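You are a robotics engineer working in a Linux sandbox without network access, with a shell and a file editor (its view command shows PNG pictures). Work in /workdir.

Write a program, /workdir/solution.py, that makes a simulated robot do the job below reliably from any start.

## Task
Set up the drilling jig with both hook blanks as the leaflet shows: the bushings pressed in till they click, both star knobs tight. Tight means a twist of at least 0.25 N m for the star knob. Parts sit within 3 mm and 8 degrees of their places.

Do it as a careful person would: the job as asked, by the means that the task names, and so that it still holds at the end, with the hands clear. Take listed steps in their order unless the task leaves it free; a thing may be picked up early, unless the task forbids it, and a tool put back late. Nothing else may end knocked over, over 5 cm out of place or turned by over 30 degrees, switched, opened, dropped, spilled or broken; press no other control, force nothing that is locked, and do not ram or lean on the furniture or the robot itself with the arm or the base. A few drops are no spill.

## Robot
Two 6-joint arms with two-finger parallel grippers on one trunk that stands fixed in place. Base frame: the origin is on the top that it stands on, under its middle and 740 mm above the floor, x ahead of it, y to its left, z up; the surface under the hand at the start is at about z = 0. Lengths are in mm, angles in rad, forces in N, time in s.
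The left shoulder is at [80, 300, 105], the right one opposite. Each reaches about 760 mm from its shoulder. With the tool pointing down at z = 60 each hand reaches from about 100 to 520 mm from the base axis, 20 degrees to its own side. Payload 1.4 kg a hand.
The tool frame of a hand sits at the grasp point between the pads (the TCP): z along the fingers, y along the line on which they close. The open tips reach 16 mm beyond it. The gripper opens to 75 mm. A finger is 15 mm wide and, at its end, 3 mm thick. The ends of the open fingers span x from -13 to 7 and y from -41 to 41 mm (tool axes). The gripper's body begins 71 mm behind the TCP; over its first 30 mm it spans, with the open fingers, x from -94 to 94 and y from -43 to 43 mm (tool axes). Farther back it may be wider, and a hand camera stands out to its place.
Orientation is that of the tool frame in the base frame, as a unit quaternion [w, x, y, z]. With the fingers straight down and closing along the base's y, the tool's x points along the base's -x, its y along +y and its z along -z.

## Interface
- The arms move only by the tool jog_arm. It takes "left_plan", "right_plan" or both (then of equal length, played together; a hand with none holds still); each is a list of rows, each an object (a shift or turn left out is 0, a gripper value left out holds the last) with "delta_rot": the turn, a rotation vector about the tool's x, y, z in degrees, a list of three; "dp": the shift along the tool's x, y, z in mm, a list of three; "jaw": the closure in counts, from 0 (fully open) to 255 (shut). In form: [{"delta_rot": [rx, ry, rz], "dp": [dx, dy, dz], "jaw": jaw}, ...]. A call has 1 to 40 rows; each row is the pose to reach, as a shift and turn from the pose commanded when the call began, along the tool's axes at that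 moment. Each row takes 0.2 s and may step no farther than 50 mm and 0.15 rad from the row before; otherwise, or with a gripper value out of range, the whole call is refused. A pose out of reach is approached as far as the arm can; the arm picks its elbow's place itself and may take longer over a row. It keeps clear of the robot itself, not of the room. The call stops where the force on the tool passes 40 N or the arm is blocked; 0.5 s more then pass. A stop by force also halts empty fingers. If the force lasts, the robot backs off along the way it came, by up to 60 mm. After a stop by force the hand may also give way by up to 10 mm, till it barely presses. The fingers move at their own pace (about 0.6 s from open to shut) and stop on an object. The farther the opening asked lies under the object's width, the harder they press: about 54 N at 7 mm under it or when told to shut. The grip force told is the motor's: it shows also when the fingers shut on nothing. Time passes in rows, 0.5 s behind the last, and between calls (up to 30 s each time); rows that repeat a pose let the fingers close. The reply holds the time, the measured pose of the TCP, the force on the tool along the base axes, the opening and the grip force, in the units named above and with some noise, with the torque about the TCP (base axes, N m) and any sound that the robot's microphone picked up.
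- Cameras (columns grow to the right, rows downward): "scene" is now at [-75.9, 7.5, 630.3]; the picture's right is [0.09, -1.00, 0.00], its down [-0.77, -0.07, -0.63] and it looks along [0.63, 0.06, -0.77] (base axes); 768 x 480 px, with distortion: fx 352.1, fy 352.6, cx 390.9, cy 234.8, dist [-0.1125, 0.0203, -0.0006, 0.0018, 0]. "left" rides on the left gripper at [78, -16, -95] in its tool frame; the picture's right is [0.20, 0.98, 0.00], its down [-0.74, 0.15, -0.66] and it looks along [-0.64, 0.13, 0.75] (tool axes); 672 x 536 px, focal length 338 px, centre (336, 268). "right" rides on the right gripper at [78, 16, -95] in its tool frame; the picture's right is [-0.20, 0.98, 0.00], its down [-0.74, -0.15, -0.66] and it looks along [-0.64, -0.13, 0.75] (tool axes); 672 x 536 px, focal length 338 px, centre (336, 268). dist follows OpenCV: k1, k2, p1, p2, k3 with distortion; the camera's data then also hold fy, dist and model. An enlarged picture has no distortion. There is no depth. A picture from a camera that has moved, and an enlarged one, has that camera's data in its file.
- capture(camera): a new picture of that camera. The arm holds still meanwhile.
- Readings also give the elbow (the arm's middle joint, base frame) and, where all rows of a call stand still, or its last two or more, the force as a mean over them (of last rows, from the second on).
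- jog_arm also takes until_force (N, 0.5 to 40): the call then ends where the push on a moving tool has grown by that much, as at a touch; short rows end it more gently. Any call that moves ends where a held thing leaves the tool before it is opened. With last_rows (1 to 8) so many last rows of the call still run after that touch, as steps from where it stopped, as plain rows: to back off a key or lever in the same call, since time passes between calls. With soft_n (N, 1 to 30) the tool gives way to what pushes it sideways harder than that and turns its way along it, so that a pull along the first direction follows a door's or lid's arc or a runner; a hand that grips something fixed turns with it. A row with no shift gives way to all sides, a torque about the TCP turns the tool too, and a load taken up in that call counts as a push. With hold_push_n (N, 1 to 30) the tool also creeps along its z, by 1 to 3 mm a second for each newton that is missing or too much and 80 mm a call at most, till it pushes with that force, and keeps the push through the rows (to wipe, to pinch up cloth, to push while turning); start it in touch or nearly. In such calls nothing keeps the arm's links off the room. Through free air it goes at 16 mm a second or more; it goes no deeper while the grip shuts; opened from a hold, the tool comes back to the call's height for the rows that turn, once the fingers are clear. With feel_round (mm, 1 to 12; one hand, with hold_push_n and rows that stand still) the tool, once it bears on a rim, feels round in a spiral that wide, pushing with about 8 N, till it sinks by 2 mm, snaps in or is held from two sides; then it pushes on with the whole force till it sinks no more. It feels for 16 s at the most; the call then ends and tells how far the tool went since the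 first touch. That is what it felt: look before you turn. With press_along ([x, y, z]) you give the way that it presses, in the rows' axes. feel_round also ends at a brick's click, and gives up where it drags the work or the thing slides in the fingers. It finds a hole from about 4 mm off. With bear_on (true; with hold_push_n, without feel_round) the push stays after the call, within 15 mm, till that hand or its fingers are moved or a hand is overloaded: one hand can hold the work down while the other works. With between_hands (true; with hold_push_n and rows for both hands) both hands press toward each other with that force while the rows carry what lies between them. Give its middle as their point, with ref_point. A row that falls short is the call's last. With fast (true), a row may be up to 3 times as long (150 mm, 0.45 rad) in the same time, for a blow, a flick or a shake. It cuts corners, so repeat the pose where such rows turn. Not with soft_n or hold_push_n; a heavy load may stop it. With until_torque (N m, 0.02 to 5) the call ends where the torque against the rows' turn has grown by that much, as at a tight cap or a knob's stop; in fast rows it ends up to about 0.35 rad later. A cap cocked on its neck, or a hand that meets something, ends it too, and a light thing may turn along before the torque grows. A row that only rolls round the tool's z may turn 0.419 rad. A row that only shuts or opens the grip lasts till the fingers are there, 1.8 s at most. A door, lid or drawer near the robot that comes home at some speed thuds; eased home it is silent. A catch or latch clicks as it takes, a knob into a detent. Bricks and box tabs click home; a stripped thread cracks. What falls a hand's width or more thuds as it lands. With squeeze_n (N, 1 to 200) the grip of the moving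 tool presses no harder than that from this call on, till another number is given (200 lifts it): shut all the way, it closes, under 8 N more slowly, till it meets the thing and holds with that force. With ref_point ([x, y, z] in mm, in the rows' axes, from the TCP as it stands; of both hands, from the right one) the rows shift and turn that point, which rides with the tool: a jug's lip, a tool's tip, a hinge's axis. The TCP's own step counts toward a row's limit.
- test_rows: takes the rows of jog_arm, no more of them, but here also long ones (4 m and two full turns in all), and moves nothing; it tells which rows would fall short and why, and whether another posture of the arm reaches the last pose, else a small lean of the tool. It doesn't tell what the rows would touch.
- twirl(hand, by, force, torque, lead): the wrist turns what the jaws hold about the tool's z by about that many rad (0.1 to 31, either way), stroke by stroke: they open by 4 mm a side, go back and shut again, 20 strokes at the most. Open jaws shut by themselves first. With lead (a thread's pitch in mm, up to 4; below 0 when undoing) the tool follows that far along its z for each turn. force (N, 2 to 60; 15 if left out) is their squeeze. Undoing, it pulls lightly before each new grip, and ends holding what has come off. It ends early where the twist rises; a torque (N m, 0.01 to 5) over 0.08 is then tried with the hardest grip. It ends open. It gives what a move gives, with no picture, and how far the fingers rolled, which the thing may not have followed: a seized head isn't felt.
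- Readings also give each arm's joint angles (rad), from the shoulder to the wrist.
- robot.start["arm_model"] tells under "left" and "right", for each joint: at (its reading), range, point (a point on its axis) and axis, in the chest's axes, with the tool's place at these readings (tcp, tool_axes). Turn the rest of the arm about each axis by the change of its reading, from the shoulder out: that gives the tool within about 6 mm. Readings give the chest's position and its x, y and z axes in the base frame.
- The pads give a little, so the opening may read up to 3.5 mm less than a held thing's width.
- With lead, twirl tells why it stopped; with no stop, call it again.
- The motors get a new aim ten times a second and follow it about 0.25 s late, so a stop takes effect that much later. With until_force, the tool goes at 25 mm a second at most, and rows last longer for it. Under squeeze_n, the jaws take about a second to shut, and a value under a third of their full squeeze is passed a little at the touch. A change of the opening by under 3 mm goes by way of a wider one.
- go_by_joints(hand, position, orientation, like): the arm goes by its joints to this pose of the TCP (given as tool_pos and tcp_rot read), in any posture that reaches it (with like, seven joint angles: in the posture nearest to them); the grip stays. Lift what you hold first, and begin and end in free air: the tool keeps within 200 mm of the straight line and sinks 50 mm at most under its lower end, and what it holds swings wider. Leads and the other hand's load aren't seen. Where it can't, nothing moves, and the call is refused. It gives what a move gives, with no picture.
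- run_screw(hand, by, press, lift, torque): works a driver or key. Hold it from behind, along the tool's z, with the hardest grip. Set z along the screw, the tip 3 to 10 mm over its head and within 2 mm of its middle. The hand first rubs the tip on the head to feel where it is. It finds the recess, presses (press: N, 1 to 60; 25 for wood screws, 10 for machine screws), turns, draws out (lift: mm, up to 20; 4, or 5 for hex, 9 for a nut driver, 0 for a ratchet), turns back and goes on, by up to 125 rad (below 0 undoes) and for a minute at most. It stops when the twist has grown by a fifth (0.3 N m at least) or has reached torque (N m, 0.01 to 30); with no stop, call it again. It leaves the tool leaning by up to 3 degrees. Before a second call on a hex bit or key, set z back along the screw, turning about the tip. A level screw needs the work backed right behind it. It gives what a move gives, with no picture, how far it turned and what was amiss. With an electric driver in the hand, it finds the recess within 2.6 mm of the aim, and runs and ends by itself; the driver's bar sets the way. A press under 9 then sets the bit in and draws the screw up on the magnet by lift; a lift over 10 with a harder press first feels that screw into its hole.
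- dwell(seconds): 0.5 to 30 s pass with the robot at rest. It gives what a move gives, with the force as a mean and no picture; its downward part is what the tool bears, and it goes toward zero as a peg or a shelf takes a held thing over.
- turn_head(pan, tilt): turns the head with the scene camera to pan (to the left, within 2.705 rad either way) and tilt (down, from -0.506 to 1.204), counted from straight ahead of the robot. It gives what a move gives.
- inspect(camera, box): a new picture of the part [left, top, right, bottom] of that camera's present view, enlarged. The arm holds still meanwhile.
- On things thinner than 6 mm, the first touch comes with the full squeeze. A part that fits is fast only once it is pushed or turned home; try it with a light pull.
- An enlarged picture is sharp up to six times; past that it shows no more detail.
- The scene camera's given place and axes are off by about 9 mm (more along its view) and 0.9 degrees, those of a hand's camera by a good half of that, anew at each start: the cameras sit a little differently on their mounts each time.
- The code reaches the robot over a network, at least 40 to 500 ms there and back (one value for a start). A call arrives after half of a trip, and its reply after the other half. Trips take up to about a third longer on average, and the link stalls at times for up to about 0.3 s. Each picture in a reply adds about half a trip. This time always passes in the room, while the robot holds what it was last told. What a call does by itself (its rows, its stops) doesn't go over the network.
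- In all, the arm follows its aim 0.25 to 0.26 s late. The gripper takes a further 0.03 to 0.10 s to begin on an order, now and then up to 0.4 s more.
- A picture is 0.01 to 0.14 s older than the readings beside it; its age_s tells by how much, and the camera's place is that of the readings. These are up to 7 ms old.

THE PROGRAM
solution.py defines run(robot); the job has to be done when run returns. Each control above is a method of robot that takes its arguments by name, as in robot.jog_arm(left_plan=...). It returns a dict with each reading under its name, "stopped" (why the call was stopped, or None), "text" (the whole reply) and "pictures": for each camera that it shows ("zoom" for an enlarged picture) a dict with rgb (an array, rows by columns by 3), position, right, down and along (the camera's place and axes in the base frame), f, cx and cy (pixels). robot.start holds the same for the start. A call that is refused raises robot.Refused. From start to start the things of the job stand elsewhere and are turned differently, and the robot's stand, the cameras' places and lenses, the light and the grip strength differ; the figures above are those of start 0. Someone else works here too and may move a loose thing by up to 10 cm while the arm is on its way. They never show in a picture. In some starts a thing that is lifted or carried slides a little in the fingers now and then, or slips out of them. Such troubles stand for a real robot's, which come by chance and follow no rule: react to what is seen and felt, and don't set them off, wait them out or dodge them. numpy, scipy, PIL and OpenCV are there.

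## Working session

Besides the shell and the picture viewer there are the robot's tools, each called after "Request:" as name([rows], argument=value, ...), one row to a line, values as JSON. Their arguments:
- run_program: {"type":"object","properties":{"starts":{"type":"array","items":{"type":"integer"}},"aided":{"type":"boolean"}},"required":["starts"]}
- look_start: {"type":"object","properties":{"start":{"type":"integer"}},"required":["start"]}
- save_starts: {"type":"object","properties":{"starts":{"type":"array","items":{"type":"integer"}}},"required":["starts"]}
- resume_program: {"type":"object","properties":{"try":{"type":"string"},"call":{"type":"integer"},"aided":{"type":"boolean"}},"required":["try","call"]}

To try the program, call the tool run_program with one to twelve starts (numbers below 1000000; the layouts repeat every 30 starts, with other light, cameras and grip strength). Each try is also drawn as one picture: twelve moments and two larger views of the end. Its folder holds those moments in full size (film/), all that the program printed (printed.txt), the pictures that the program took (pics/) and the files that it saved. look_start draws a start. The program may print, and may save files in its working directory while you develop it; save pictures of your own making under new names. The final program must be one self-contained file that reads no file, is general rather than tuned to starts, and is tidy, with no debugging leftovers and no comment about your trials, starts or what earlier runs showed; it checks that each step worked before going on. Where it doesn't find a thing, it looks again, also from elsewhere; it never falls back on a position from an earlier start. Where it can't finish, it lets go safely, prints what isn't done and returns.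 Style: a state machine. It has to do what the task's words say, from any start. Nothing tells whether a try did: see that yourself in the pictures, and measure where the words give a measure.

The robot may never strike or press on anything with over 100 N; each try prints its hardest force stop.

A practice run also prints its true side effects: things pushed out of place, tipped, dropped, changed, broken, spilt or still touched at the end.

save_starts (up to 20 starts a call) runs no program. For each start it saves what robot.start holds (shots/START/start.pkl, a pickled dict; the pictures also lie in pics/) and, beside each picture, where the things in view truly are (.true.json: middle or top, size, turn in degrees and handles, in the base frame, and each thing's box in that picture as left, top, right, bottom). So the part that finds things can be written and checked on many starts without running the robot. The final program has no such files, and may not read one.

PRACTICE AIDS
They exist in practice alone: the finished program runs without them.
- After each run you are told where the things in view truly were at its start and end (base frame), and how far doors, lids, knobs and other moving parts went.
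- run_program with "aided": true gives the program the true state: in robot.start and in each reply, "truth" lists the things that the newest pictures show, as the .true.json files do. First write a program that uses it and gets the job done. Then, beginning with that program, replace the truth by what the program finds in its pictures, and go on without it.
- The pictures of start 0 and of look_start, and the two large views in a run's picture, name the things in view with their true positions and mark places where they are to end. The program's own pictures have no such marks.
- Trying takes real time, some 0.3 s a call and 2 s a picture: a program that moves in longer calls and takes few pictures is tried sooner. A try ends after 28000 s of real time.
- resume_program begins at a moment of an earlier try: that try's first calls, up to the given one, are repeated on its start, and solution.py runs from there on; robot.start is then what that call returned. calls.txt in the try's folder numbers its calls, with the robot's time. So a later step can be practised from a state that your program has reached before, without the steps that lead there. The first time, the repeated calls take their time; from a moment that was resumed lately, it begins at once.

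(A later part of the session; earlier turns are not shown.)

```bash
cd /workdir; cat src/e_world.py src/f_arm.py
```

```text
# ---------------------------------------------------------------------------
# What is where
# ---------------------------------------------------------------------------

class World:
    """The things in the room, as far as they are known."""

    def __init__(self):
        self.things = {}
        self.seats = leaflet_steps()
        for name, shape in (('table', TABLE), ('board', BOARD), ('fittings', FITTINGS)):
            self.add(name, shape, np.eye(4))
        self.add('base', BASE, BASE_PLACE)

    def add(self, name, shape, T, kind=None):
        self.things[name] = Thing(name, shape, T, kind)
        return self.things[name]

    def add_part(self, kind, T):
        name = next(name for k in range(99) if (name := f'{kind.name} {k}') not in self.things)
        return self.add(name, kind.shape, T, kind)

    def remove(self, thing):
        del self.things[thing.name]

    def bodies(self, without=None):
        return {name: (thing.shape, thing.pose) for name, thing in self.things.items() if thing is not without}

    def seated(self):
        return [seat.part for seat in self.seats if seat.part]

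    def loose(self, kind=None):
        return [thing for thing in self.things.values()
                if thing.kind and kind in (None, thing.kind) and thing not in self.seated()]

    def landmarks(self):
        return ['board', 'fittings', 'base', *(part.name for part in self.seated() if not part.kind.round)]

    def host(self, seat):
        return next((other.part for other in self.seats if other.name == seat.host), self.things['base'])

    def seat_pose(self, seat):
        return self.host(seat).pose @ seat.place

    def wanted(self, kind):
        return sum(seat.kind is kind and not seat.part for seat in self.seats)

    def terrain(self, without=None):
        return Terrain({**self.bodies(without), 'surrounds': (SURROUNDS, np.eye(4))})


class Terrain:
    """The height of everything, as seen from far above."""

    EYE, CELL = 20000.0, 2.0

    def __init__(self, bodies):
        picture = {'rgb': np.zeros((680, 440, 3)), 'f': self.EYE / self.CELL, 'cx': 240, 'cy': 340}
        self.view = View(picture, shift(z=self.EYE) @ turn(X, 180 * DEG))
        nearness = np.maximum(Drawing(self.view, bodies).nearness, 1 / self.EYE)
        self.maps = {0: (self.EYE - 1 / nearness.astype(float)).astype(np.float32)}

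    def height(self, points, margin=0):
        """The highest ground within the margin of each point, sideways; the lowest for a margin below zero."""
        if margin not in self.maps:
            disc = cv2.getStructuringElement(cv2.MORPH_ELLIPSE, (2 * round(abs(margin) / self.CELL) + 1,) * 2)
            self.maps[margin] = (cv2.dilate if margin > 0 else cv2.erode)(self.maps[0], disc)
        scale = self.view.f / (self.EYE - points[..., 2])
        u = np.clip(points[..., 0] * scale + self.view.centre[0] + 0.5, 0, self.view.width - 1)
        v = np.clip(self.view.centre[1] + 0.5 - points[..., 1] * scale, 0, self.view.height - 1)
        return self.maps[margin][v.astype(int), u.astype(int)]

    def room(self, points, sideways, below):
        """By how much the lowest of the points clears the margins; below zero it does not."""
        return (points[..., 2] - self.height(points, sideways)).min(-1) - below


# ---------------------------------------------------------------------------
# The arms: their kinematics, the errors of their readings, and their moves
# ---------------------------------------------------------------------------

LOWER = np.array([-2.583, -1.536, 0.5, -1.536, 0.035, -2.059])
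UPPER = np.array([3.019, 2.059, 3.054, 1.536, 3.107, 2.059])
PARKED = np.array([0, -0.35, 1.9, 0, 90 * DEG, 0])
UPPER_ARM, FOREARM, FOREARM_RISE, KNUCKLE = 264.0, 245.0, 60.0, 74.0
WRIST_TO_TOOL = shift(-44, 0, -166.3) @ turn(Y, 180 * DEG)
FOREARM_POINTS = lattice((100, -40, -10), (285, 40, 95), 60)
KNUCKLE_POINTS = lattice((-40, -40, -105), (40, 40, 0), 55)
ROW_SHIFT, ROW_TURN = 44.0, 0.132

# Margins (sideways, below) for the fingertips, the fingers and all that is bulkier.
TIGHT = ((2, 0.8), (4, 2.5), (8, 5))
EASY = ((6, 0.8), (10, 5), (20, 14))
WIDE = ((14, 14), (14, 14), (20, 16))


def links(side, q):
    """The frames of the upper arm, forearm, knuckle and tool, from the arm's pedestal."""
    q = np.moveaxis(q, -1, 0)
    shoulder = turn(Z, -side * q[0]) @ shift(20) @ turn(Y, q[1])
    elbow = shoulder @ shift(z=UPPER_ARM) @ turn(Y, q[2] - 90 * DEG)
    knuckle = elbow @ shift(FOREARM, 0, FOREARM_RISE) @ turn(Y, q[3] - 90 * DEG)
    wrist = knuckle @ shift(z=-KNUCKLE) @ turn(X, side * (q[4] - 90 * DEG)) @ turn(Z, side * q[5])
    return shoulder, elbow, knuckle, wrist @ WRIST_TO_TOOL


def joints_for(side, tool):
    """The inverse of links; a pose that is too far gives an elbow beyond its limit."""
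    wrist = tool @ inv(WRIST_TO_TOOL)
    x, y, z = np.moveaxis(wrist[..., :3, 3], -1, 0)
    swing = np.arctan2(y, x)
    M = turn(Z, -swing) @ wrist
    pitch, spin = np.arctan2(M[..., 0, 2], M[..., 2, 2]), np.arctan2(M[..., 1, 0], M[..., 1, 1])
    roll = -np.arcsin(np.clip(M[..., 1, 2], -1, 1))
    out, up = np.hypot(x, y) - 20 + KNUCKLE * np.sin(pitch), z + KNUCKLE * np.cos(pitch)
    fore = math.hypot(FOREARM, FOREARM_RISE)
    bend = np.arccos(np.clip((out ** 2 + up ** 2 - UPPER_ARM ** 2 - fore ** 2) / (2 * UPPER_ARM * fore), -1, 1))
    lift = np.arctan2(out, up) - np.arctan2(fore * np.sin(bend), UPPER_ARM + fore * np.cos(bend))
    elbow = bend + math.atan2(FOREARM_RISE, FOREARM)
    return np.stack([-side * swing, lift, elbow, pitch + math.pi - lift - elbow, 90 * DEG + side * roll, side * spin], -1)


def slack(q):
    """How far the tightest joint is from its limit."""
    return np.minimum(q - LOWER, UPPER - q).min(-1)


def withdrawn(tool, rise):
    """The tool raised between its own pads, so that they slide past what they flank."""
    way = UP - tool[:3, 1] * tool[2, 1]
    return pose(way * rise / way[2]) @ tool


class Link:
    """Calls the robot and keeps its latest readings."""

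    def __init__(self, robot):
        self.robot, self.readings, self.clicks = robot, dict(robot.start), 0

    def call(self, control, **arguments):
        try:
            reply = getattr(self.robot, control)(**arguments)
        except self.robot.Refused as refusal:
            raise Trouble(f'{control} was refused: {refusal}') from refusal
        self.readings.update(reply)
        self.clicks += any(sound in str(reply.get('heard')) for sound in ('snap', 'click'))
        return reply

    def capture(self, camera):
        return self.call('capture', camera=camera)['pictures'][camera]

    def enlarge(self, camera, box):
        return self.call('inspect', camera=camera, box=[int(edge) for edge in box])['pictures']['zoom']


class Kinematics:
    """Where an arm's tool truly is, learnt from what its camera sees.

    The errors are a shift and a tilt of the pedestal and an offset of each joint.
    """

    DOUBT = np.r_[15, 15, 12, np.array([1.2, 1.2, 1.2, 0.5, 0.5, 2.8, 2.8, 2.8]) * DEG]
    SCATTER = np.repeat([0.7, 0.2 * DEG], 3)

    def __init__(self, side, site):
        self.side, self.site = side, site
        self.errors, self.covariance = np.zeros(11), np.diag(self.DOUBT ** 2)
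        self.sightings = []

    def frames(self, q, errors=None):
        errors = self.errors if errors is None else errors
        return [self._pedestal(errors) @ T for T in links(self.side, q + errors[5:])]

    def joints(self, tool):
        return joints_for(self.side, inv(self._pedestal(self.errors)) @ tool) - self.errors[5:]

    def doubt(self, q):
        """The standard error of the tool's pose, in mm and degrees."""
        rates = self._rates(q[None], self.frames(q[None])[-1])[1][0]
        return np.sqrt(np.diag(rates @ self.covariance @ rates.T) + 2 * self.SCATTER ** 2) / np.repeat([1, DEG], 3)

    def learn(self, q, tool, information):
        weight = information @ inv(np.eye(6) + np.diag(self.SCATTER ** 2) @ information)
        self.sightings = [s for s in self.sightings if np.abs(s[0] - q).max() > 0.08] + [(q, tool, weight)]
        joints, tools, weights = map(np.array, zip(*self.sightings))
        for attempt in range(5):
            misses, rates = self._rates(joints, tools)
            outlying = np.einsum('ni,nij,nj->n', misses, weights, misses) / 20 if attempt > 1 else np.zeros(len(joints))
            trusted = weights / (1 + outlying)[:, None, None]
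            self.covariance = inv(np.einsum('nia,nij,njb->ab', rates, trusted, rates) + np.diag(self.DOUBT ** -2))
            slope = np.einsum('nia,nij,nj->a', rates, trusted, misses) + self.errors / self.DOUBT ** 2
            self.errors = self.errors - self.covariance @ slope

    def _pedestal(self, errors):
        return self.site @ pose(errors[:3], rot_matrix((*errors[3:5], 0)))

    def _rates(self, joints, tools):
        def misses(errors):
            T = self.frames(joints, errors)[-1]
            return np.hstack([T[:, :3, 3] - tools[:, :3, 3], rot_vector(T @ inv(tools))])

        now = misses(self.errors)
        return now, np.stack([(misses(self.errors + 1e-5 * step) - now) / 1e-5 for step in np.eye(11)], -1)


class Arm:
    def __init__(self, link, name, side):
        self.link, self.name, self.side = link, name, side
        self.stand = shift(60, 300 * side, 105)
        self.model = Kinematics(side, self.stand)
        right, along = np.array([0.2028 * side, 0.9792, 0]), np.array([-0.643, 0.1332 * side, 0.7542])
        axes = Rotation.from_matrix(np.stack([right, np.cross(along, right), along], 1)).as_matrix()
        self.mount = pose((78, -16 * side, -95), axes)
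        self.trim = np.eye(4)       # what the latest picture adds to the model, near where it was taken
        self.held, self.hold = None, None

    # State

    @property
    def reading(self):
        rotation = Rotation.from_quat(np.roll(self.link.readings[f'{self.name}_tcp_rot'], -1)).as_matrix()
        return inv(self.stand) @ pose(self.link.readings[f'{self.name}_tool_pos'], rotation)

    @property
    def joints(self):
        return joints_for(self.side, self.reading)

    @property
    def tool(self):
        return self.model.frames(self.joints)[-1] @ self.trim

    @property
    def width(self):
        return self.link.readings[f'{self.name}_gripper_width']

    @property
    def twist(self):
        return abs(self.link.readings[f'{self.name}_torque'][Z])

    def solve(self, tool):
        return self.model.joints(tool @ inv(self.trim))

    def sighted(self, tool, information):
        self.model.learn(self.joints, tool, information)
        self.trim = inv(self.model.frames(self.joints)[-1]) @ tool

    def hand_bodies(self):
        fingers = {f'finger {s}': (FINGERS[s, s == self.side], self.tool @ shift(y=s * self.width / 2)) for s in BOTH}
        return {**fingers, 'finger root': (PALM, self.tool)}

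    def limb_bodies(self):
        return {f'{self.name} limb {k}': body for k, body in enumerate(zip(LIMBS, self.model.frames(self.joints)))}

    def room(self, terrain, q, opening, margins, load=None):
        """By how much the arm clears the terrain in each of these postures."""
        _, elbow, knuckle, tool = self.model.frames(q)
        tool = tool @ self.trim
        groups = [*zip([tool] * 3, hand_points(self.side, opening), margins),
                  (elbow, FOREARM_POINTS, margins[2]), (knuckle, KNUCKLE_POINTS, margins[2])]
        if load is not None:
            groups.append((tool, load, margins[0]))
        return np.min([terrain.room(apply(T, points), *margin) for T, points, margin in groups], 0)

    # Moves

    def jog(self, postures, jaw=None, may_touch=False, **guards):
        """Run through the postures, one row each. Tells whether the call was stopped."""
        while len(postures):
            steps = inv(self.reading) @ links(self.side, np.asarray(postures[:40]))[-1]
            count = np.argmax(np.r_[gap(steps, np.eye(4))[1] > 2.9, True])
            rows = [{'dp': T[:3, 3].tolist(), 'delta_rot': (rot_vector(T) / DEG).tolist()} for T in steps[:count]]
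            if jaw is not None:
                rows[0]['jaw'] = round(255 * (1 - jaw / FULL_OPENING))
            reply = self.link.call('jog_arm', **{f'{self.name}_plan': rows}, **guards)
            if self.held:
                self.held.pose = self.tool @ self.hold
            if 'out of reach' in reply['text']:
                raise Trouble(f'the {self.name} arm fell short')
            if reply['stopped']:
                if not may_touch:
                    raise Trouble(f'the {self.name} arm was stopped: {reply["stopped"]}')
                return True
            postures = postures[count:]
        return False

    def glide(self, *goals, pace=30.0, **options):
        """Move the tool in straight lines, by at most so many mm a row."""
        tools = [self.tool]
        for goal in goals:
            distance, angle = gap(tools[-1], goal)
            tools.extend(between(tools[-1], goal, max(1, math.ceil(max(distance / pace, angle / 0.1)))))
        postures = self.solve(np.array(tools[1:]))
        if slack(postures).min() < min(0.012, slack(self.joints) - 0.005):
            raise NoWay(f'the {self.name} arm cannot reach there')
        return self.jog(postures, **options)

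    def rise(self, height, **options):
        """Raise the tool between its own pads, leaning it no more than the joints' limits ask."""
        goal = withdrawn(self.tool, height)
        leans = sorted(lattice((-0.4, -0.4, -0.08), (0.4, 0.4, 0.08), 0.04), key=norm)
        goals = (about(goal[:3, 3], lean) @ goal for lean in leans)
        self.glide(next((T for T in goals if slack(self.solve(T)) > 0.03), goal), **options)

    def settle(self, goal, within=0.4):
        """Make up for what friction has kept the arm short of its goal."""
        distance, angle = gap(self.tool, goal)
        if distance > within or angle > within * DEG:
            self.glide(goal)

    def press(self, force, postures):
        """Bear straight down while running through the postures."""
        self.jog(postures, may_touch=True, hold_push_n=force, press_along=(-self.tool[2, :3]).tolist())

    def spiral(self, centre, radius, rounds):
        """Postures that circle in to a pose. They leave each joint in the middle of its friction and backlash."""
        offsets = np.linspace(radius, 0.5, 6 * rounds)[:, None] * np.tile(circle(1, count=6), (rounds, 1))
        return self.solve(np.array([*(shift(*offset) @ centre for offset in offsets), centre]))

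    def set_jaw(self, opening, **options):
        self.jog([self.joints], jaw=opening, **options)

    def above(self, tool, rise):
        postures = self.postures_above(tool, rise)
        if not len(postures):
            raise NoWay(f'the {self.name} arm cannot reach there')
        return postures[0]

    def postures_above(self, tool, rise):
        """Reachable postures that much higher than the pose, the least changed first."""
        inward = (self.model.site[:3, 3] - tool[:3, 3]) * (1, 1, 0)
        inward /= norm(inward)
        changes = sorted(((lean, pull) for lean in (0, 8, 16, 24, 34, 46, -12, -24) for pull in (0, 30, 80, -40)),
                         key=lambda change: abs(change[0]) / 10 + abs(change[1]) / 20)
        q = self.solve(np.array([about(tool[:3, 3], np.cross(UP, inward) * lean * DEG, inward * pull + UP * rise) @ tool
                                 for lean, pull in changes]))
        return q[slack(q) > 0.06]

    def travel(self, goal, terrain, jaw=None):
        """Go to a posture, over whatever lies on the way."""
        opening = max(self.width, jaw or 0)
        load = apply(self.hold, self.held.kind.bulk) if self.held else None

        def room(a, b, margins):
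            return self.room(terrain, np.linspace(a, b, 2 + int(np.abs(a - b).max() / 0.015)), opening, margins, load)

        def ways_up(q):
            tool, ways = self.model.frames(q)[-1] @ self.trim, [q]
            floor = min(room(q, q, TIGHT)[0], 0) - 0.5
            for height in (110, 135, 165, 200, 250, 300):
                if height > tool[2, 3] + 10:
                    ways += [via for via in self.postures_above(tool, height - tool[2, 3])[:6] if room(q, via, TIGHT).min() > floor][:2]
            return ways

        start = self.joints
        ends = ways_up(goal)
        routes = [(start, up, down, goal) for up in ways_up(start) for down in ends]
        for route in sorted(routes, key=lambda way: np.sum(np.abs(np.diff(way, axis=0)).max(1) ** 0.9)):
            if room(route[1], route[2], WIDE).min() > 0:
                return self.follow(route[1:], jaw=jaw)
        raise NoWay(f'the {self.name} arm finds no clear way')

    def follow(self, route, **options):
        """Move the joints evenly from each posture of the route to the next."""
        postures = [self.joints]
        for q in route:
            tools = links(self.side, np.linspace(postures[-1], q, 21))[-1]
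            distance, angle = gap(tools[:-1], tools[1:])
            count = math.ceil(20 * max(distance.max() / ROW_SHIFT, angle.max() / ROW_TURN) - 0.01)
            postures.extend(np.linspace(postures[-1], q, count + 1)[1:])
        if np.abs(route[-1] - postures[0]).max() > 0.3:
            self.trim = np.eye(4)
        self.jog(postures[1:] or postures, **options)
```

```bash
cd /workdir; cat src/g_plan.py src/i_sight.py
```

```text
# ---------------------------------------------------------------------------
# Planning: which arm takes a part by which grip, and where it is put down on
# the way if no single grip brings it to its seat
# ---------------------------------------------------------------------------

@dataclass
class Transfer:
    arm: Arm
    grip: Grip
    pick: np.ndarray    # poses of the tool
    put: np.ndarray
    final: bool
    cost: float


class Planner:
    RELAY_COST = 12.0

    def __init__(self, world, arms, part, seat):
        self.arms, self.part, self.kind = arms, part, part.kind
        self.terrain = world.terrain(without=part)
        self.tools = np.array([grip.tool for grip in self.kind.grips])
        self.costs = np.array([grip.cost for grip in self.kind.grips])
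        self.openings = np.array([grip.opening for grip in self.kind.grips])
        fit = np.array([grip.pinch.seats and -grip.tool[2, 2] > math.cos(31 * DEG) for grip in self.kind.grips])
        costs, self.puts = self.holds(shift(z=seat.let_go) @ world.seat_pose(seat), seat.entry + 6 - seat.let_go)
        self.onward = np.where(fit, costs, math.inf)
        self.final = np.isfinite(self.onward)
        self.has_relays = False

    def holds(self, T, rise=None):
        """For each arm and grip: what it costs to hold the part at T and a little higher, and the tool's pose."""
        rise = rise or self.kind.clearance(T)
        tools = (T @ self.kind.twins)[:, None] @ self.tools
        steep, askew = -tools[..., 2, 2], np.abs(tools[..., 2, 1])
        upright = np.where((steep > 0.6) & (askew < 0.55), self.costs + 9 * (1 - steep) + 12 * askew ** 2, math.inf)
        costs = np.array([upright] * len(self.arms))
        for arm, cost in zip(self.arms, costs):
            for opening in np.unique(self.openings):
                live = np.isfinite(cost) & (self.openings == opening)
                cost[live] += self.strain(arm, tools[live], rise, opening)
        twin, grips = costs.argmin(1), np.arange(len(self.tools))
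        return costs.min(1), tools[twin, grips]

    def strain(self, arm, tools, rise, opening):
        q = arm.solve(tools)
        free = np.minimum(slack(q), slack(arm.solve(shift(z=rise) @ tools)))
        cost = np.where(free > 0.07, 3 * np.maximum(1 - free / 0.3, 0) ** 2 + 0.05 * np.abs(q[:, 5]), math.inf)
        for margins, penalty in ((TIGHT, math.inf), (EASY, 2.0)):
            live = np.isfinite(cost)
            cost[live] += np.where(arm.room(self.terrain, q[live], opening, margins) < 0, penalty, 0)
        return cost

    def resting_places(self):
        """Poses on free, level ground in which the part would stay."""
        upright = self.part.pose[2, 2] > 0.3
        for x, y in lattice((-220, -330), (80, 330), 55):
            for number, rest in enumerate(self.kind.rests[:1] if upright else self.kind.rests):
                for yaw in [0] if self.kind.round and number == 0 else range(0, 360, 30):
                    T = shift(x, y) @ turn(Z, yaw * DEG) @ rest
                    under = apply(T, self.kind.bulk * 1.2)
                    ground = self.terrain.height(under).min()
                    if ground < BOARD_TOP + 1 and self.terrain.height(under, 14).max() < ground + 1:
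                        yield shift(z=ground - self.kind.lowest(T)) @ T

    def add_relays(self):
        """Work back from the seat, through the resting places, to the cost of going on with each grip."""
        self.has_relays = True
        holds = [self.holds(T) for T in self.resting_places()]
        if not holds:
            return
        picks, tools = map(np.array, zip(*holds))
        # A part that is let go a little askew still falls into its resting pose.
        index = np.arange(len(self.tools)).reshape(-1, len(LEANS))
        near = np.array([np.roll(index, steps, 1).ravel() for steps in (0, 1, -1, 2, -2)])
        options = picks[:, :, near] + np.array([0, 2, 2, 4, 4])[:, None]
        puts, leaned = options.min(2), near[options.argmin(2), np.arange(len(self.tools))]
        for _ in range(3):
            totals = puts + (picks + self.onward).min((1, 2))[:, None, None] + self.RELAY_COST
            for arm, grip in np.argwhere(totals.min(0) < self.onward):
                place = totals[:, arm, grip].argmin()
                self.onward[arm, grip], self.final[arm, grip] = totals[place, arm, grip], False
                self.puts[arm, grip] = tools[place, arm, leaned[place, arm, grip]]

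    def transfer(self, earlier=None):
        """The best next transfer, if there is any, keeping to an earlier choice where that costs little more."""
        while True:
            costs, picks = self.holds(self.part.pose)
            costs = costs + self.onward
            if earlier:
                same = np.array([arm is earlier.arm for arm in self.arms])[:, None]
                costs = costs + np.where(same, np.minimum(2 * gap(picks, earlier.pick)[1], 1), 2)
            if costs.min() < self.RELAY_COST + 2 or self.has_relays:
                break
            self.add_relays()
        best = np.unravel_index(costs.argmin(), costs.shape)
        if not np.isfinite(costs[best]):
            return None
        return Transfer(self.arms[best[0]], self.kind.grips[best[1]], picks[best], self.puts[best],
                        bool(self.final[best]), costs[best])

    def way_out(self, transfer):
        """The transfer, changed so that it ends with the held part put down nearby, or where it came from."""
        arm, kind = transfer.arm, self.kind
        tools = np.array([T @ kind.twins @ inv(arm.hold) for T in self.resting_places()]).reshape(-1, 4, 4)
        tools = tools[tools[:, 2, 2] < -0.5]
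        distance, angle = gap(tools, arm.tool)
        costs = self.strain(arm, shift(z=2) @ tools, 30, transfer.grip.opening) + distance / 100 + angle
        put = tools[costs.argmin()] if np.isfinite(costs).any() else transfer.pick
        return Transfer(arm, transfer.grip, transfer.pick, put, False, 0.0)


STROKE_STEP = 7.5 * DEG
KNOB_OPENING = 54.0


def plan_stroke(arms, terrain, knob):
    """The arm and the grips, in the knob's frame, of the longest clockwise stroke. Earlier arms are preferred."""
    yaws = turn(Z, -np.arange(96) * STROKE_STEP)
    best, merit = None, 3
    for rank, arm in enumerate(arms):
        for grip in (grip for grip in KNOB.grips if grip.cost == 0 and -grip.tool[2, 2] > 0.9):
            q = arm.solve(knob @ yaws @ grip.tool)
            free = (slack(q) > 0.08) & (arm.room(terrain, q, KNOB_OPENING, EASY) > 0)
            for start, end in np.flatnonzero(np.diff(np.r_[0, free, 0])).reshape(-1, 2):
                worth = end - start - 8 * rank - 30 * abs(grip.tool[2, 0])
                if worth > merit:
                    best, merit = (arm, (yaws @ grip.tool)[start:end]), worth
    if not best:
        raise Trouble('no arm can turn the knob')
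    return best


# ---------------------------------------------------------------------------
# Looking
# ---------------------------------------------------------------------------

SCENE_SIZE = (768, 480)
SURE = 0.42     # the least score or support with which a thing counts as seen
BACKLASH = (2.5, 2.5, 2, 0.55, 0.55, 0.55)    # the least doubt of a hand's pose, in mm and degrees


class Sight:
    """Takes pictures and keeps the world and the arms' models true to them."""

    def __init__(self, link, world, arms):
        self.link, self.world, self.arms = link, world, arms
        self.wide = {}      # the latest whole view of each camera

    def bodies(self, arm=None, without=None):
        """All that an arm's camera, or else the scene camera, may show."""
        robot = {name: body for other in self.arms if other is not arm for name, body in other.limb_bodies().items()}
        if arm and arm.held:
            arm.held.pose = arm.tool @ arm.hold
        return {**self.world.bodies(without), **robot, **(arm.hand_bodies() if arm else {})}

    def closer(self, camera, point, radius):
        """An enlarged picture of what lies within the radius of a point."""
        view = self.wide[camera]
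        middle, depth = view.project(point)
        size = np.array([view.width, view.height])
        half = size / 2 * np.clip(2 * radius * view.f / depth / view.height, 1 / 6, 1)
        middle = np.clip(middle, half, size - half)
        return View(self.link.enlarge(camera, (*(middle - half), *(middle + half))), view.pose)

    # The scene camera; the arms must be parked

    def locate_board(self, pan, tilt):
        """Fix the scene camera, the robot and the leaflet in the frame of the board."""
        self.link.call('turn_head', pan=pan, tilt=tilt)
        picture = self.link.enlarge('scene', (0, 0, *SCENE_SIZE))
        axes = Rotation.from_matrix(np.stack([picture['right'], picture['down'], picture['along']], 1))
        given = pose(picture['position'], axes.as_matrix())
        view = self.wide['scene'] = View(picture, given)
        view.pose = inv(find_board(view)) @ given
        fit = align([view], World().bodies(), ['board', 'fittings', 'base'], (0, 0, 0), (10, 10, 10, 1, 1, 1.5), riders=['table'])
        if fit.support < 0.5:
            raise Trouble('the build board is not in view')
        view.pose = inv(fit.move) @ view.pose
        facing = turn(Z, heading(view.pose @ inv(given)))
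        robot = pose((view.pose[:3, 3] - apply(facing, given[:3, 3])) * (1, 1, 0)) @ facing
        self.world.add('post', POST, robot)
        for arm in self.arms:
            arm.model.site = robot @ arm.stand
            self.world.add(f'{arm.name} pedestal', PEDESTAL, arm.model.site)
        self.world.add('leaflet', LEAFLET, find_leaflet(view, self.bodies(without=self.world.things.get('leaflet'))))

    def survey(self):
        """Find the loose parts anew. A part that was seen before and is hidden now is kept."""
        world = self.world
        ahead = apply(world.things['post'].pose, (310, 0, 0))[X]
        views = [self.closer('scene', np.array([ahead, y, BOARD_TOP]), 215) for y in (320, 0, -320)]
        earlier = world.loose()
        for part in earlier:
            world.remove(part)
        for kind in KINDS:
            self.take_stock(views, kind)
        for part in earlier:
            self.admit(part.kind, part.pose)

    def take_stock(self, views, kind, arm=None):
        """Add the missing parts of a kind that the views show."""
        if len(self.world.loose(kind)) < self.world.wanted(kind):
            bodies, terrain = self.bodies(arm), self.world.terrain()
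            finds = [find for view in views for find in Finder(view, kind, bodies, terrain).finds()]
            for find in sorted(finds, key=lambda find: -find.score):
                if find.score > SURE:
                    self.admit(kind, find.pose)

    def admit(self, kind, T):
        known = self.world.loose(kind)
        if len(known) < self.world.wanted(kind) and all(gap(part.pose, T)[0] > kind.size[Y] for part in known):
            self.world.add_part(kind, T)

    # The cameras on the hands

    def capture(self, arm):
        self.wide[arm.name] = View(self.link.capture(arm.name), arm.tool @ arm.mount)
        return self.wide[arm.name]

    def close_up(self, arm, thing, margin=12):
        self.wide[arm.name].pose = arm.tool @ arm.mount
        return self.closer(arm.name, thing.pose[:3, 3], thing.kind.radius + margin)

    def locate_fingers(self, arm):
        """Find out how the camera sits on its hand."""
        view, bodies = self.capture(arm), arm.hand_bodies()
        fit = align([view], bodies, ['finger 1', 'finger -1'], view.pose[:3, 3], (5, 5, 5, 0.3, 0.3, 0.3), riders=bodies)
        if fit.support < 0.5:
            raise Trouble(f'the {arm.name} camera does not show its fingers')
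        arm.mount = inv(fit.move @ arm.tool) @ view.pose

    def register(self, arm, view, doubt):
        """The fit of the board and the jig in a view from the hand, if it can be trusted."""
        fit = align([view], self.bodies(arm), self.world.landmarks(), arm.tool[:3, 3], doubt,
                    riders=self.world.bodies(without=arm.held))
        return fit if fit.support > (0.6 if doubt[0] > 4 else SURE) and fit.count > 80 else None

    def look(self, arm):
        """A picture from the hand, with the hand located by the board and the jig in it."""
        view = self.capture(arm)
        fit = self.register(arm, view, np.clip(arm.model.doubt(arm.joints), BACKLASH, (12, 12, 10, 3.5, 3.5, 3.5)))
        if fit:
            arm.sighted(inv(fit.move) @ arm.tool, fit.information)
            view.pose = arm.tool @ arm.mount
        return view

    def locate(self, arm, part):
        """Find a loose part from the hand that hovers near it; it may have been moved."""
        def find(view, within):
            finder = Finder(view, part.kind, self.bodies(arm, without=part), self.world.terrain(without=part))
            finds = [find for find in finder.finds(part.pose[:3, 3], within) if find.score > 0.7 * SURE]
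            part.pose = finds[0].pose if finds else part.pose
            return bool(finds)

        view = self.look(arm)
        if part.kind.long:
            seen = self.refit(arm, view, part, (3, 3, 0.3, 0.1, 0.2, 1.5), part.pose[:3, :3])
        else:
            seen = find(view, 140) and find(self.close_up(arm, part, 20), part.kind.radius + 8)
        if not seen:
            self.world.remove(part)
            raise Trouble(f'the {part.kind.name} is not where it was seen')

    def refit(self, arm, view, thing, sigma, axes=np.eye(3), riders=(), spins=(np.eye(4),)):
        """Move a thing to where the view shows it, if it does; it may have made any of the spins."""
        bodies, names = self.bodies(arm), [rider.name for rider in riders]
        fit, spin = max(((align([view], {**bodies, thing.name: (thing.shape, thing.pose @ spin)}, [thing.name],
                                thing.pose[:3, 3], sigma, axes, names), spin) for spin in spins), key=lambda pair: pair[0].support)
        if fit.support > SURE:
            thing.pose = thing.pose @ spin
            for moved in (thing, *riders):
                moved.pose = fit.move @ moved.pose
            if thing is arm.held:
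                arm.hold = inv(arm.tool) @ thing.pose
        return fit.support > SURE

    def check_hold(self, arm):
        """Find out how the part lies in the fingers."""
        view = self.close_up(arm, arm.held)
        for _ in range(4):
            before = arm.hold
            if not any(self.refit(arm, view, arm.held, sigma, arm.tool[:3, :3])
                       for sigma in ((2, 0.6, 1.5, 2, 3, 1.5), (6, 1, 5, 4, 12, 3))):
                raise Trouble(f'the {arm.held.kind.name} is not seen in the fingers')
            if gap(before, arm.hold)[0] < 0.8:
                break

    def borne_pose(self, arm):
        """Where the held part is while it bears on something, so that the arm yields unseen by its readings."""
        view = self.capture(arm)
        fit = self.register(arm, view, BACKLASH)
        self.refit(arm, view, arm.held, (0.7, 0.3, 0.7, 1, 2, 0.5), arm.tool[:3, :3])
        return (inv(fit.move) if fit else np.eye(4)) @ arm.held.pose
```

```bash
cd /workdir; cat src/d_vision.py src/h_find.py
```

```text
# ---------------------------------------------------------------------------
# Vision: solids are drawn where they are believed to be, and their edges are
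# moved onto the edges of the picture
# ---------------------------------------------------------------------------

NEAR_PLANE = 15.0
TONE = np.array([[1 / 3, 1 / 3, 1 / 3], [1, -1, 0], [0, -1, 1]], np.float32)
CONTRAST = np.array([1.0, 1.3, 1.3], np.float32)


def tones(rgb):
    """Log brightness, redness and blueness."""
    return np.log(np.asarray(rgb, np.float32) + 8) @ TONE.T


class View:
    """A picture without distortion, and the pose of the camera that took it."""

    def __init__(self, picture, camera_pose):
        self.rgb = cv2.GaussianBlur(np.asarray(picture['rgb'], np.float32), (0, 0), 0.6)
        self.height, self.width = self.rgb.shape[:2]
        self.f = float(picture['f'])
        self.centre = np.array([picture['cx'], picture['cy']], float) - 0.5
        self.pose = camera_pose
        self.cast = None

    def project(self, points):
        local = apply(inv(self.pose), points)
        return self.pixels(local), local[..., 2]

    def pixels(self, local):
        return local[..., :2] / np.maximum(local[..., 2:], 1e-3) * self.f + self.centre

    def rays(self, uv):
        uv = np.asarray(uv, float)
        return np.concatenate([(uv - self.centre) / self.f, np.ones(uv.shape[:-1] + (1,))], -1)

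    def on_plane(self, uv, z):
        ray = self.rays(uv) @ self.pose[:3, :3].T
        return self.pose[:3, 3] + ray * (z - self.pose[2, 3]) / ray[..., 2:]

    def inside(self, uv, margin=0):
        return ((uv[..., 0] >= margin) & (uv[..., 0] <= self.width - 1 - margin)
                & (uv[..., 1] >= margin) & (uv[..., 1] <= self.height - 1 - margin))


def clip_near(loop):
    if loop[:, 2].min() >= NEAR_PLANE:
        return loop
    kept = []
    for a, b in zip(loop, np.roll(loop, -1, 0)):
        if a[2] >= NEAR_PLANE:
            kept.append(a)
        if (a[2] >= NEAR_PLANE) != (b[2] >= NEAR_PLANE):
            kept.append(a + (b - a) * (NEAR_PLANE - a[2]) / (b[2] - a[2]))
    return np.array(kept).reshape(-1, 3)


class Drawing:
    """The face, body and material that each pixel of a view should show."""

    def __init__(self, view, bodies):
        self.view, self.names = view, list(bodies)
        self.face = np.zeros((view.height, view.width), np.int32)
        nearness = self.nearness = np.zeros(self.face.shape, np.float32)
        planes, owners, materials = [np.zeros((1, 3))], [[-1]], [[0]]
        across = ((np.arange(view.width) - view.centre[0]) / view.f).astype(np.float32)
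        down = ((np.arange(view.height) - view.centre[1]) / view.f).astype(np.float32)[:, None]
        size, count = np.array([view.width, view.height]), 1
        for number, (shape, T) in enumerate(bodies.values()):
            M = inv(view.pose) @ T
            vertices, normals = apply(M, shape.vertices), shape.normals @ M[:3, :3].T
            offsets = np.sum(normals * apply(M, shape.middles), 1)
            plane = (normals / np.minimum(offsets, -1e-6)[:, None]).astype(np.float32)
            uv, ahead = view.pixels(vertices), vertices[:, 2].min() >= NEAR_PLANE
            unseen = vertices[:, 2].max() < NEAR_PLANE or ahead and np.any((uv.max(0) < 0) | (uv.min(0) > size))
            for k in [] if unseen else np.flatnonzero(offsets < -1e-3):
                loops = [uv[loop] if ahead else view.pixels(clip_near(vertices[loop])) for loop in shape.faces[k]]
                if len(loops[0]) < 3:
                    continue
                u0, v0 = np.maximum(loops[0].min(0), 0).astype(int)
                u1, v1 = np.minimum(loops[0].max(0) + 2, size).astype(int)
                if u1 <= u0 or v1 <= v0:
                    continue
                mask = np.zeros((v1 - v0, u1 - u0), np.uint8)
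                cv2.fillPoly(mask, [((p - (u0, v0)) * 16).astype(np.int32) for p in loops if len(p) > 2], 1, shift=4)
                near = plane[k, 0] * across[u0:u1] + (plane[k, 1] * down[v0:v1] + plane[k, 2])
                near = np.minimum(near, np.float32(1 / max(vertices[shape.faces[k][0], 2].min(), NEAR_PLANE)))
                front = (mask > 0) & (near > nearness[v0:v1, u0:u1])
                nearness[v0:v1, u0:u1][front] = near[front]
                self.face[v0:v1, u0:u1][front] = count + k
            planes.append(plane)
            owners.append([number] * len(plane))
            materials.append(shape.materials)
            count += len(plane)
        self.planes, self.owners = np.vstack(planes), np.concatenate(owners)
        self.materials = np.concatenate(materials)

    def face_at(self, uv):
        u = np.clip(np.round(uv[:, 0]), 0, self.view.width - 1).astype(int)
        v = np.clip(np.round(uv[:, 1]), 0, self.view.height - 1).astype(int)
        return self.face[v, u]

    def mask(self, names):
        return np.isin(self.owners, [self.names.index(n) for n in names if n in self.names])[self.face]

    def colour_cast(self):
        """How the picture's tones differ from the nominal ones, judged on the large surfaces."""
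        material = self.materials[self.face[::6, ::6]]
        large = np.isin(material, [MATERIALS.index(m) for m in ('table', 'board', 'base')])
        if large.sum() < 200:
            return np.zeros(3, np.float32)
        return np.median(tones(self.view.rgb[::6, ::6][large]) - COLOURS[material[large], :3], 0)


def likeness(tone, material):
    """From 0 to 1: how well the tones suit the materials."""
    model = COLOURS[material]
    return np.exp(-0.5 * np.sum(((tone - model[..., :3]) / model[..., 3:]) ** 2, -1) / 2)


class Edges:
    """The visible edge points of some bodies in a view, and the picture's edges near each."""

    CHOICES = 4

    def __init__(self, drawing, bodies, names, spacing):
        view = self.view = drawing.view
        eye = view.pose[:3, 3]
        hand = drawing.mask([n for n in drawing.names if 'finger' in n and n not in names])
        hand = cv2.dilate(hand.astype(np.uint8), np.ones((7, 7), np.uint8))
        found = []
        for name in names:
            shape, T = bodies[name]
            sight = apply(inv(T), eye) - shape.points
            facing = np.einsum('nkj,nj->nk', shape.normals[shape.sides], sight) > 0
            index = np.flatnonzero((facing[:, 0] != facing[:, 1]) | (facing[:, 0] & shape.sharp))
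            points = apply(T, shape.points[index])
            uv, depth = view.project(points)
            seen = view.inside(uv, 3) & (depth > NEAR_PLANE)
            index, points, uv, depth = index[seen], points[seen], uv[seen], depth[seen]
            along = view.project(points + 0.1 * shape.tangents[index] @ T[:3, :3].T)[0] - uv
            normal = along[:, ::-1] * (-1, 1) / (norm(along, axis=1)[:, None] + 1e-9)
            faces = np.stack([drawing.face_at(uv + s * normal) for s in (-1.7, 1.7)], 1)
            behind = 1 / np.maximum(np.einsum('nkj,nj->nk', drawing.planes[faces], view.rays(uv)), 1e-6)
            clear = behind > depth[:, None] - 1.5 - 2 * depth[:, None] / view.f
            own = drawing.owners[faces] == drawing.names.index(name)
            keep = clear.any(1) & (clear | own).all(1) & own.any(1) & (norm(along, axis=1) > 0.015 * view.f / depth)
            keep &= hand[uv[:, 1].astype(int), uv[:, 0].astype(int)] == 0
            cell = np.column_stack([uv // spacing, shape.sides[index].min(1)])[keep]
            pick = np.flatnonzero(keep)[np.unique(cell, axis=0, return_index=True)[1]]
            sides = np.stack([drawing.materials[drawing.face_at(uv[pick] + s * normal[pick])] for s in (-2.5, 2.5)], 1)
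            found.append((points[pick], uv[pick], normal[pick], sides))
        self.points, self.uv, self.normal, self.sides = map(np.concatenate, zip(*found))
        self.outline = self.sides[:, 0] != self.sides[:, 1]

    def search(self, reach):
        """Find the likeliest few edges within so many pixels of each point."""
        view, count = self.view, len(self.uv)
        steps = np.arange(-reach - 3, reach + 4, dtype=np.float32)
        line = self.uv[:, None] + steps[None, :, None] * self.normal[:, None]
        aside = (self.normal[:, ::-1] * (1, -1))[:, None]
        rgb = sum(cv2.remap(view.rgb, (line + s * aside).astype(np.float32), None, cv2.INTER_LINEAR,
                            borderMode=cv2.BORDER_REPLICATE) for s in (-1.3, 0, 1.3)) / 3
        tone = tones(rgb) - view.cast
        contrast = norm((tone[:, 4:-2] - tone[:, 2:-4]) * CONTRAST, axis=2)
        before, after = (tone[:, :-6] + tone[:, 1:-5]) / 2, (tone[:, 6:] + tone[:, 5:-1]) / 2
        match = (0.05 + likeness(before, self.sides[:, :1])) * (0.05 + likeness(after, self.sides[:, 1:]))
        slope = norm(rgb[:, 4:-2] - rgb[:, 2:-4], axis=2)
        peak = np.zeros(slope.shape, bool)
        peak[:, 1:-1] = (slope[:, 1:-1] >= slope[:, :-2]) & (slope[:, 1:-1] > slope[:, 2:])
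        score = peak * view.inside(line[:, 3:-3], 1) * match * contrast ** 3 / (contrast ** 3 + 0.13 ** 3)
        best = np.argsort(-score, 1)[:, :self.CHOICES]
        rows = np.arange(count)[:, None]
        a, b, c = (slope[rows, np.clip(best + d, 0, 2 * reach)] for d in (-1, 0, 1))
        self.offsets = best - reach + np.clip(0.5 * (a - c) / np.minimum(a - 2 * b + c, -1e-6), -0.5, 0.5)
        self.scores = score[rows, best] * np.where(self.outline, 1.0, 0.5)[:, None]

    def linearise(self, D, pivot, axes):
        """Pixel shifts across the edges under the displacement D, and their rates of change."""
        points = apply(D, self.points)
        uv, depth = self.view.project(points)
        slant = np.sum(self.normal * (uv - self.view.centre), 1)
        push = np.column_stack([self.normal * self.view.f, -slant]) / depth[:, None] @ self.view.pose[:3, :3].T
        rates = np.hstack([push @ axes, np.cross(points - apply(D, pivot), push) @ axes])
        return np.sum((uv - self.uv) * self.normal, 1), rates


@dataclass
class Fit:
    move: np.ndarray        # displacement of the fitted bodies, in the world
    support: float          # share of their outline that the pictures confirm
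    count: int              # number of outline points looked at
    information: np.ndarray  # what the pictures tell about the six parameters


def align(views, bodies, names, pivot, sigma, axes=np.eye(3), riders=()):
    """Displace the named bodies as one so that their edges meet those of the pictures.

    sigma holds the doubt (mm along the axes, degrees about them through the pivot).
    Riders move along, but their edges do not count.
    """
    pivot, sigma = np.asarray(pivot, float), np.asarray(sigma, float) * np.repeat([1, DEG], 3)
    x, information, edges = np.zeros(6), np.diag(sigma ** -2), []
    rng = np.random.default_rng(0)

    def displacement(x):
        return about(pivot, axes @ x[3:], axes @ x[:3])

    def refine(x, back, widths):
        for width in widths:
            parts = [e.linearise(displacement(x) @ back, apply(inv(back), pivot), axes) for e in edges]
            moved, rates = map(np.concatenate, zip(*parts))
            miss = offsets - moved[:, None]
            share = scores * np.exp(-0.5 * (miss / width) ** 2)
            total = share.sum(1)
            weight = share / (total + 0.08)[:, None] / (1.5 * width) ** 2
            information = rates.T @ (rates * weight.sum(1)[:, None]) + np.diag(sigma ** -2)
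            x = x + np.linalg.solve(information, rates.T @ (weight * miss).sum(1) - x / sigma ** 2)
        return x, information, total

    for stage in range(5):
        back = inv(displacement(x))
        placed = {n: (s, displacement(x) @ T if n in names or n in riders else T) for n, (s, T) in bodies.items()}
        edges = []
        for view in views:
            drawing = Drawing(view, placed)
            view.cast = drawing.colour_cast()
            edges.append(Edges(drawing, placed, names, 5 if stage else 7))
        edges = [e for e in edges if len(e.uv)]
        if sum(len(e.uv) for e in edges) < 12:
            return Fit(np.eye(4), 0.0, 0, np.zeros((6, 6)))
        rates = np.vstack([e.linearise(np.eye(4), apply(displacement(x), pivot), axes)[1] for e in edges])
        if stage == 0:
            reach = int(np.clip(2.5 * np.percentile(norm(rates * sigma, axis=1), 80), 6, 90))
        for e in edges:
            e.search(reach)
        offsets, scores = np.vstack([e.offsets for e in edges]), np.vstack([e.scores for e in edges])
        starts, width = [x], min(reach / 3, 2.0)
        if stage == 0 and reach > 8:
            width = max(reach / 9, 2.0)
            starts += best_guesses(rng, rates, sigma, offsets, scores, width)
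        widths = np.geomspace(width, max(width / 2.5, 0.6), 10)
        trials = [refine(start, back, widths) for start in starts]
        x, information, total = max(trials, key=lambda t: 0.3 * np.log(0.08 + t[2]).sum() - 0.5 * np.sum((t[0] / sigma) ** 2))
        if reach <= 4:
            break
        reach = max(reach // 3, 4)
    outline = np.concatenate([e.outline for e in edges])
    support = float(np.mean(total[outline] > 0.05)) if outline.any() else 0.0
    return Fit(displacement(x), support, int(outline.sum()), information - np.diag(sigma ** -2))


def best_guesses(rng, rates, sigma, offsets, scores, width, count=5):
    """Draw displacements within the doubt and keep those that bring the most edges together."""
    some = rng.permutation(len(rates))[:250]
    guesses = rng.normal(size=(1500, 6)) * sigma * 1.2
    for spread in (0.3, None):
        miss = (offsets[some] - (guesses @ rates[some].T)[..., None]).astype(np.float32)
        merit = np.log(0.15 + np.sum(scores[some] * np.exp(-0.5 * (miss / (1.3 * width)) ** 2), 2)).sum(1)
        order = np.argsort(-merit)
        if spread is None:
            return list(guesses[order[:4 * count:4]])
        guesses = np.repeat(guesses[order[:30]], 30, 0) + rng.normal(size=(900, 6)) * sigma * spread



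# ---------------------------------------------------------------------------
# Finding things whose place is not yet known
# ---------------------------------------------------------------------------

LARGE_SURFACES = [MATERIALS.index(name) for name in ('table', 'board', 'base')]
SCREENS = [MATERIALS.index(name) for name in ('unknown', 'robot', 'finger', 'paper')]


def find_board(view):
    """The rough pose of the board, from its green top."""
    redness = cv2.blur(tones(view.rgb)[..., 1], (3, 3))
    green = cv2.morphologyEx((redness < np.median(redness) - 0.11).astype(np.uint8), cv2.MORPH_OPEN, np.ones((3, 3)))
    outlines = cv2.findContours(green, cv2.RETR_EXTERNAL, cv2.CHAIN_APPROX_SIMPLE)[0]
    if not outlines:
        raise Trouble('the build board is not in view')
    points = view.on_plane(max(outlines, key=cv2.contourArea)[:, 0], BOARD_TOP)
    middle, _, angle = cv2.minAreaRect(points[:, :2].astype(np.float32))
    return shift(*middle) @ turn(Z, ((angle + 45) % 90 - 45) * DEG)


def find_leaflet(view, bodies):
    """The pose of the leaflet, which stands somewhere behind the board."""
    guesses = [shift(167, y) for y in range(-160, 161, 40)]
    fits = [align([view], {**bodies, 'leaflet': (LEAFLET, T)}, ['leaflet'], T[:3, 3], (8, 16, 0.1, 0.1, 0.1, 3))
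            for T in guesses]
    fit, guess = max(zip(fits, guesses), key=lambda pair: pair[0].support)
    if fit.support < 0.6:
        raise Trouble('the leaflet is not in view')
    return fit.move @ guess


def evened_tones(view, material):
    """The tones of a view, less its colour cast and the slow changes of light across it."""
    tone = tones(view.rgb)
    v, u = np.nonzero(np.isin(material[::6, ::6], LARGE_SURFACES))
    if len(u) < 200:
        return tone
    excess = tone[6 * v, 6 * u] - COLOURS[material[6 * v, 6 * u], :3]
    tone, excess = tone - np.median(excess, 0), excess - np.median(excess, 0)

    def powers(u, v):
        u, v = np.broadcast_arrays(2 * u / view.width - 1, 2 * v / view.height - 1)
        return np.stack([u * 0 + 1, u, v, u * u, u * v, v * v], -1).astype(np.float32)

    terms, light = powers(6 * u, 6 * v), np.zeros((6, 3))
    for _ in range(4):
        weight = 1 / (1 + np.sum(((excess - terms @ light) / (0.12, 0.05, 0.05)) ** 2, 1, keepdims=True)) ** 2
        light = np.linalg.solve(terms.T @ (weight * terms) + 10 * np.eye(6), terms.T @ (weight * excess))
    return tone - powers(np.arange(view.width), np.arange(view.height)[:, None]) @ light.astype(np.float32)


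@dataclass
class Find:
    pose: np.ndarray
    score: float        # how sure it is that there is such a part
    merit: float        # how well this attitude explains the picture


class Finder:
    """Finds the loose parts of one kind that a view shows in front of the given bodies."""

    def __init__(self, view, kind, bodies, terrain):
        self.view, self.kind, self.bodies, self.terrain = view, kind, bodies, terrain
        drawing = Drawing(view, bodies)
        material = drawing.materials[drawing.face]
        tone = evened_tones(view, material)
        play = np.ones((2 * round(2 * view.f * np.median(drawing.nearness)) + 3,) * 2, np.uint8)
        rivals = 0.3 * np.max([likeness(tone, MATERIALS.index(other.material)) for other in KINDS if other is not kind], 0)
        for number in np.setdiff1d(material, SCREENS):
            near = cv2.dilate((material == number).astype(np.uint8), play) > 0
            rivals[near] = np.maximum(rivals[near], likeness(tone[near], number))
        self.open = cv2.dilate(np.isin(material, SCREENS).astype(np.uint8), play) == 0
        # From -1 to 1 for each pixel: whether it suits the part rather than anything else that may be there.
        odds = (likeness(tone, MATERIALS.index(kind.material)) + 0.02) / (rivals + 0.02)
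        self.clues = (np.clip(np.log(odds), -1, 1) * self.open).astype(np.float32)

    def finds(self, near=None, within=math.inf):
        """All the parts in view, or within reach of a point, the surest first."""
        blobs = cv2.morphologyEx((self.clues > 0.4).astype(np.uint8), cv2.MORPH_OPEN, np.ones((3, 3)))
        _, labels, stats, middles = cv2.connectedComponentsWithStats(blobs)
        finds = []
        for k in 1 + np.argsort(-stats[1:, cv2.CC_STAT_AREA])[:8]:
            place = self.ground(middles[k])
            area = stats[k, cv2.CC_STAT_AREA] * (self.view.project(place)[1] / self.view.f) ** 2
            fresh = all(norm(find.pose[:3, 3] - place) > 0.8 * self.kind.radius for find in finds)
            if fresh and area > 0.12 * self.kind.area and (near is None or norm(place - near) < within):
                tries = [self.fitted(T @ spin, labels == k) for T in self.guesses(place) for spin in self.kind.spins]
                finds.append(max(tries, key=lambda find: find.merit))
        return sorted(finds, key=lambda find: -find.score)

    def ground(self, uv):
        """The middle of a part that lies on the terrain behind a pixel."""
        levels = np.arange(70.0, -1, -1)
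        points = np.array([self.view.on_plane(uv, z + self.kind.size[Z] / 2) for z in levels])
        return points[np.argmax((levels <= self.terrain.height(points, -6) + 0.5) | (levels == 0))]

    def guesses(self, place, count=6):
        """The few unlike poses near a place whose silhouettes cover the most clues."""
        view, kind = self.view, self.kind
        middle, depth = view.project(place)
        reach = 1.25 * kind.radius * view.f / depth
        scale, half = min(30 / reach, 1.0), round(min(30, reach))
        warp = np.column_stack([np.eye(2) * scale, 2 * half - middle * scale])
        patch = cv2.warpAffine(cv2.blur(self.clues, (int(1 / scale) | 1,) * 2), warp, (4 * half, 4 * half))
        ranked = []
        for attitude, odds in kind.attitudes:
            T = shift(*view.on_plane(middle, place[Z] - kind.size[Z] / 2 - kind.lowest(attitude))) @ attitude
            silhouette = np.zeros((2 * half, 2 * half), np.float32)
            for mark in kind.marks:
                uv = (view.project(apply(T, mark))[0] - middle) * scale + half
                cv2.fillConvexPoly(silhouette, cv2.convexHull((16 * uv).astype(np.int32)), 1, shift=4)
            _, covered, _, spot = cv2.minMaxLoc(cv2.matchTemplate(patch, silhouette, cv2.TM_CCORR))
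            T[:3, 3] = view.on_plane(middle + (np.array(spot) - half) / scale, T[2, 3])
            ranked.append((covered * odds, T))
        ranked = [T for _, T in sorted(ranked, key=lambda pair: -pair[0])]
        guesses = [T for side in BOTH for T in [T for T in ranked if side * T[2, 2] > 0.999][:1]]
        for T in ranked:
            if len(guesses) < count and all(gap(kind.nearest_twin(other, T), T)[1] > 35 * DEG for other in guesses):
                guesses.append(T)
        return guesses

    def fitted(self, T, blob):
        """The pose near T in which the part's edges meet the picture's, and how well it covers its blob."""
        kind = self.kind
        sigma = (3, 3, 2, 0.05, 1.5, 2) if kind.long else (2, 2, 2, 10, 10, 7)
        fit = align([self.view], {**self.bodies, 'part': (kind.shape, T)}, ['part'], T[:3, 3], sigma, T[:3, :3])
        T = fit.move @ T
        drawing = Drawing(self.view, {'part': (kind.shape, T)})
        drawn = (drawing.materials == MATERIALS.index(kind.material))[drawing.face] & self.open
        agreement = np.sum(self.clues[drawn] + 1) / 2 / max(np.sum(drawn | blob), 1)
        score = fit.support * agreement
        merit = math.sqrt(score) * self.resemblance(drawing, T, drawn | blob) * (1 if abs(T[2, 2]) > 0.98 else 0.93)
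        return Find(self.rested(T), score, merit)

    def resemblance(self, drawing, T, region):
        """How well all edges of the drawn part, the inner ones too, correlate with the picture's in a region."""
        edges = Edges(drawing, {'part': (self.kind.shape, T)}, ['part'], 1)
        blur = max(0.45 * self.view.f / self.view.project(T[:3, 3])[1], 1.0)
        left, top, width, height = cv2.boundingRect(cv2.dilate(region.astype(np.uint8), np.ones((9, 9), np.uint8)))
        if not len(edges.uv) or not width:
            return 0.0
        box = np.s_[top:top + height, left:left + width]
        down, across = np.gradient(cv2.GaussianBlur(tones(self.view.rgb[box]), (0, 0), 0.4 * blur), axis=(0, 1))
        slope = (across + 1j * down) * blur
        seen = np.sum(slope ** 2, -1) / (np.sum(np.abs(slope) ** 2, -1) + 0.01)
        drawn = np.zeros(self.open.shape, complex)
        u, v = np.round(edges.uv).astype(int).T
        drawn[v, u] = (edges.normal @ (1, 1j)) ** 2
        inside = (cv2.dilate(region[box].astype(np.uint8), np.ones((5, 5), np.uint8)) & self.open[box])[..., None]
        a, b = (cv2.GaussianBlur(np.dstack([field.real, field.imag]), (0, 0), k * blur) * inside for field, k in ((seen, 0.5), (drawn[box], 0.9)))
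        return max(np.sum(a * b) / (norm(a) * norm(b) + 1e-9), 0.0)

    def rested(self, T):
        """Level a pose that is nearly level, and slide it along its line of sight till it rests on the terrain."""
        for axis in [Z] if self.kind.round else [Y, Z]:
            tilt = turn_onto(T[:3, axis], UP * np.sign(T[2, axis]))
            if norm(tilt) < (10 if self.kind.round else 2 if self.kind.long else 5) * DEG:
                T = about(T[:3, 3], tilt) @ T
        sight = T[:3, 3] - self.view.pose[:3, 3]
        moves = np.arange(-15, 15, 0.25)[:, None] * sight / sight[2]
        room = self.terrain.room(apply(T, self.kind.shape.points[::3]) + moves[:, None], -2, 0)
        return shift(*moves[np.argmin(np.abs(room))]) @ T
```

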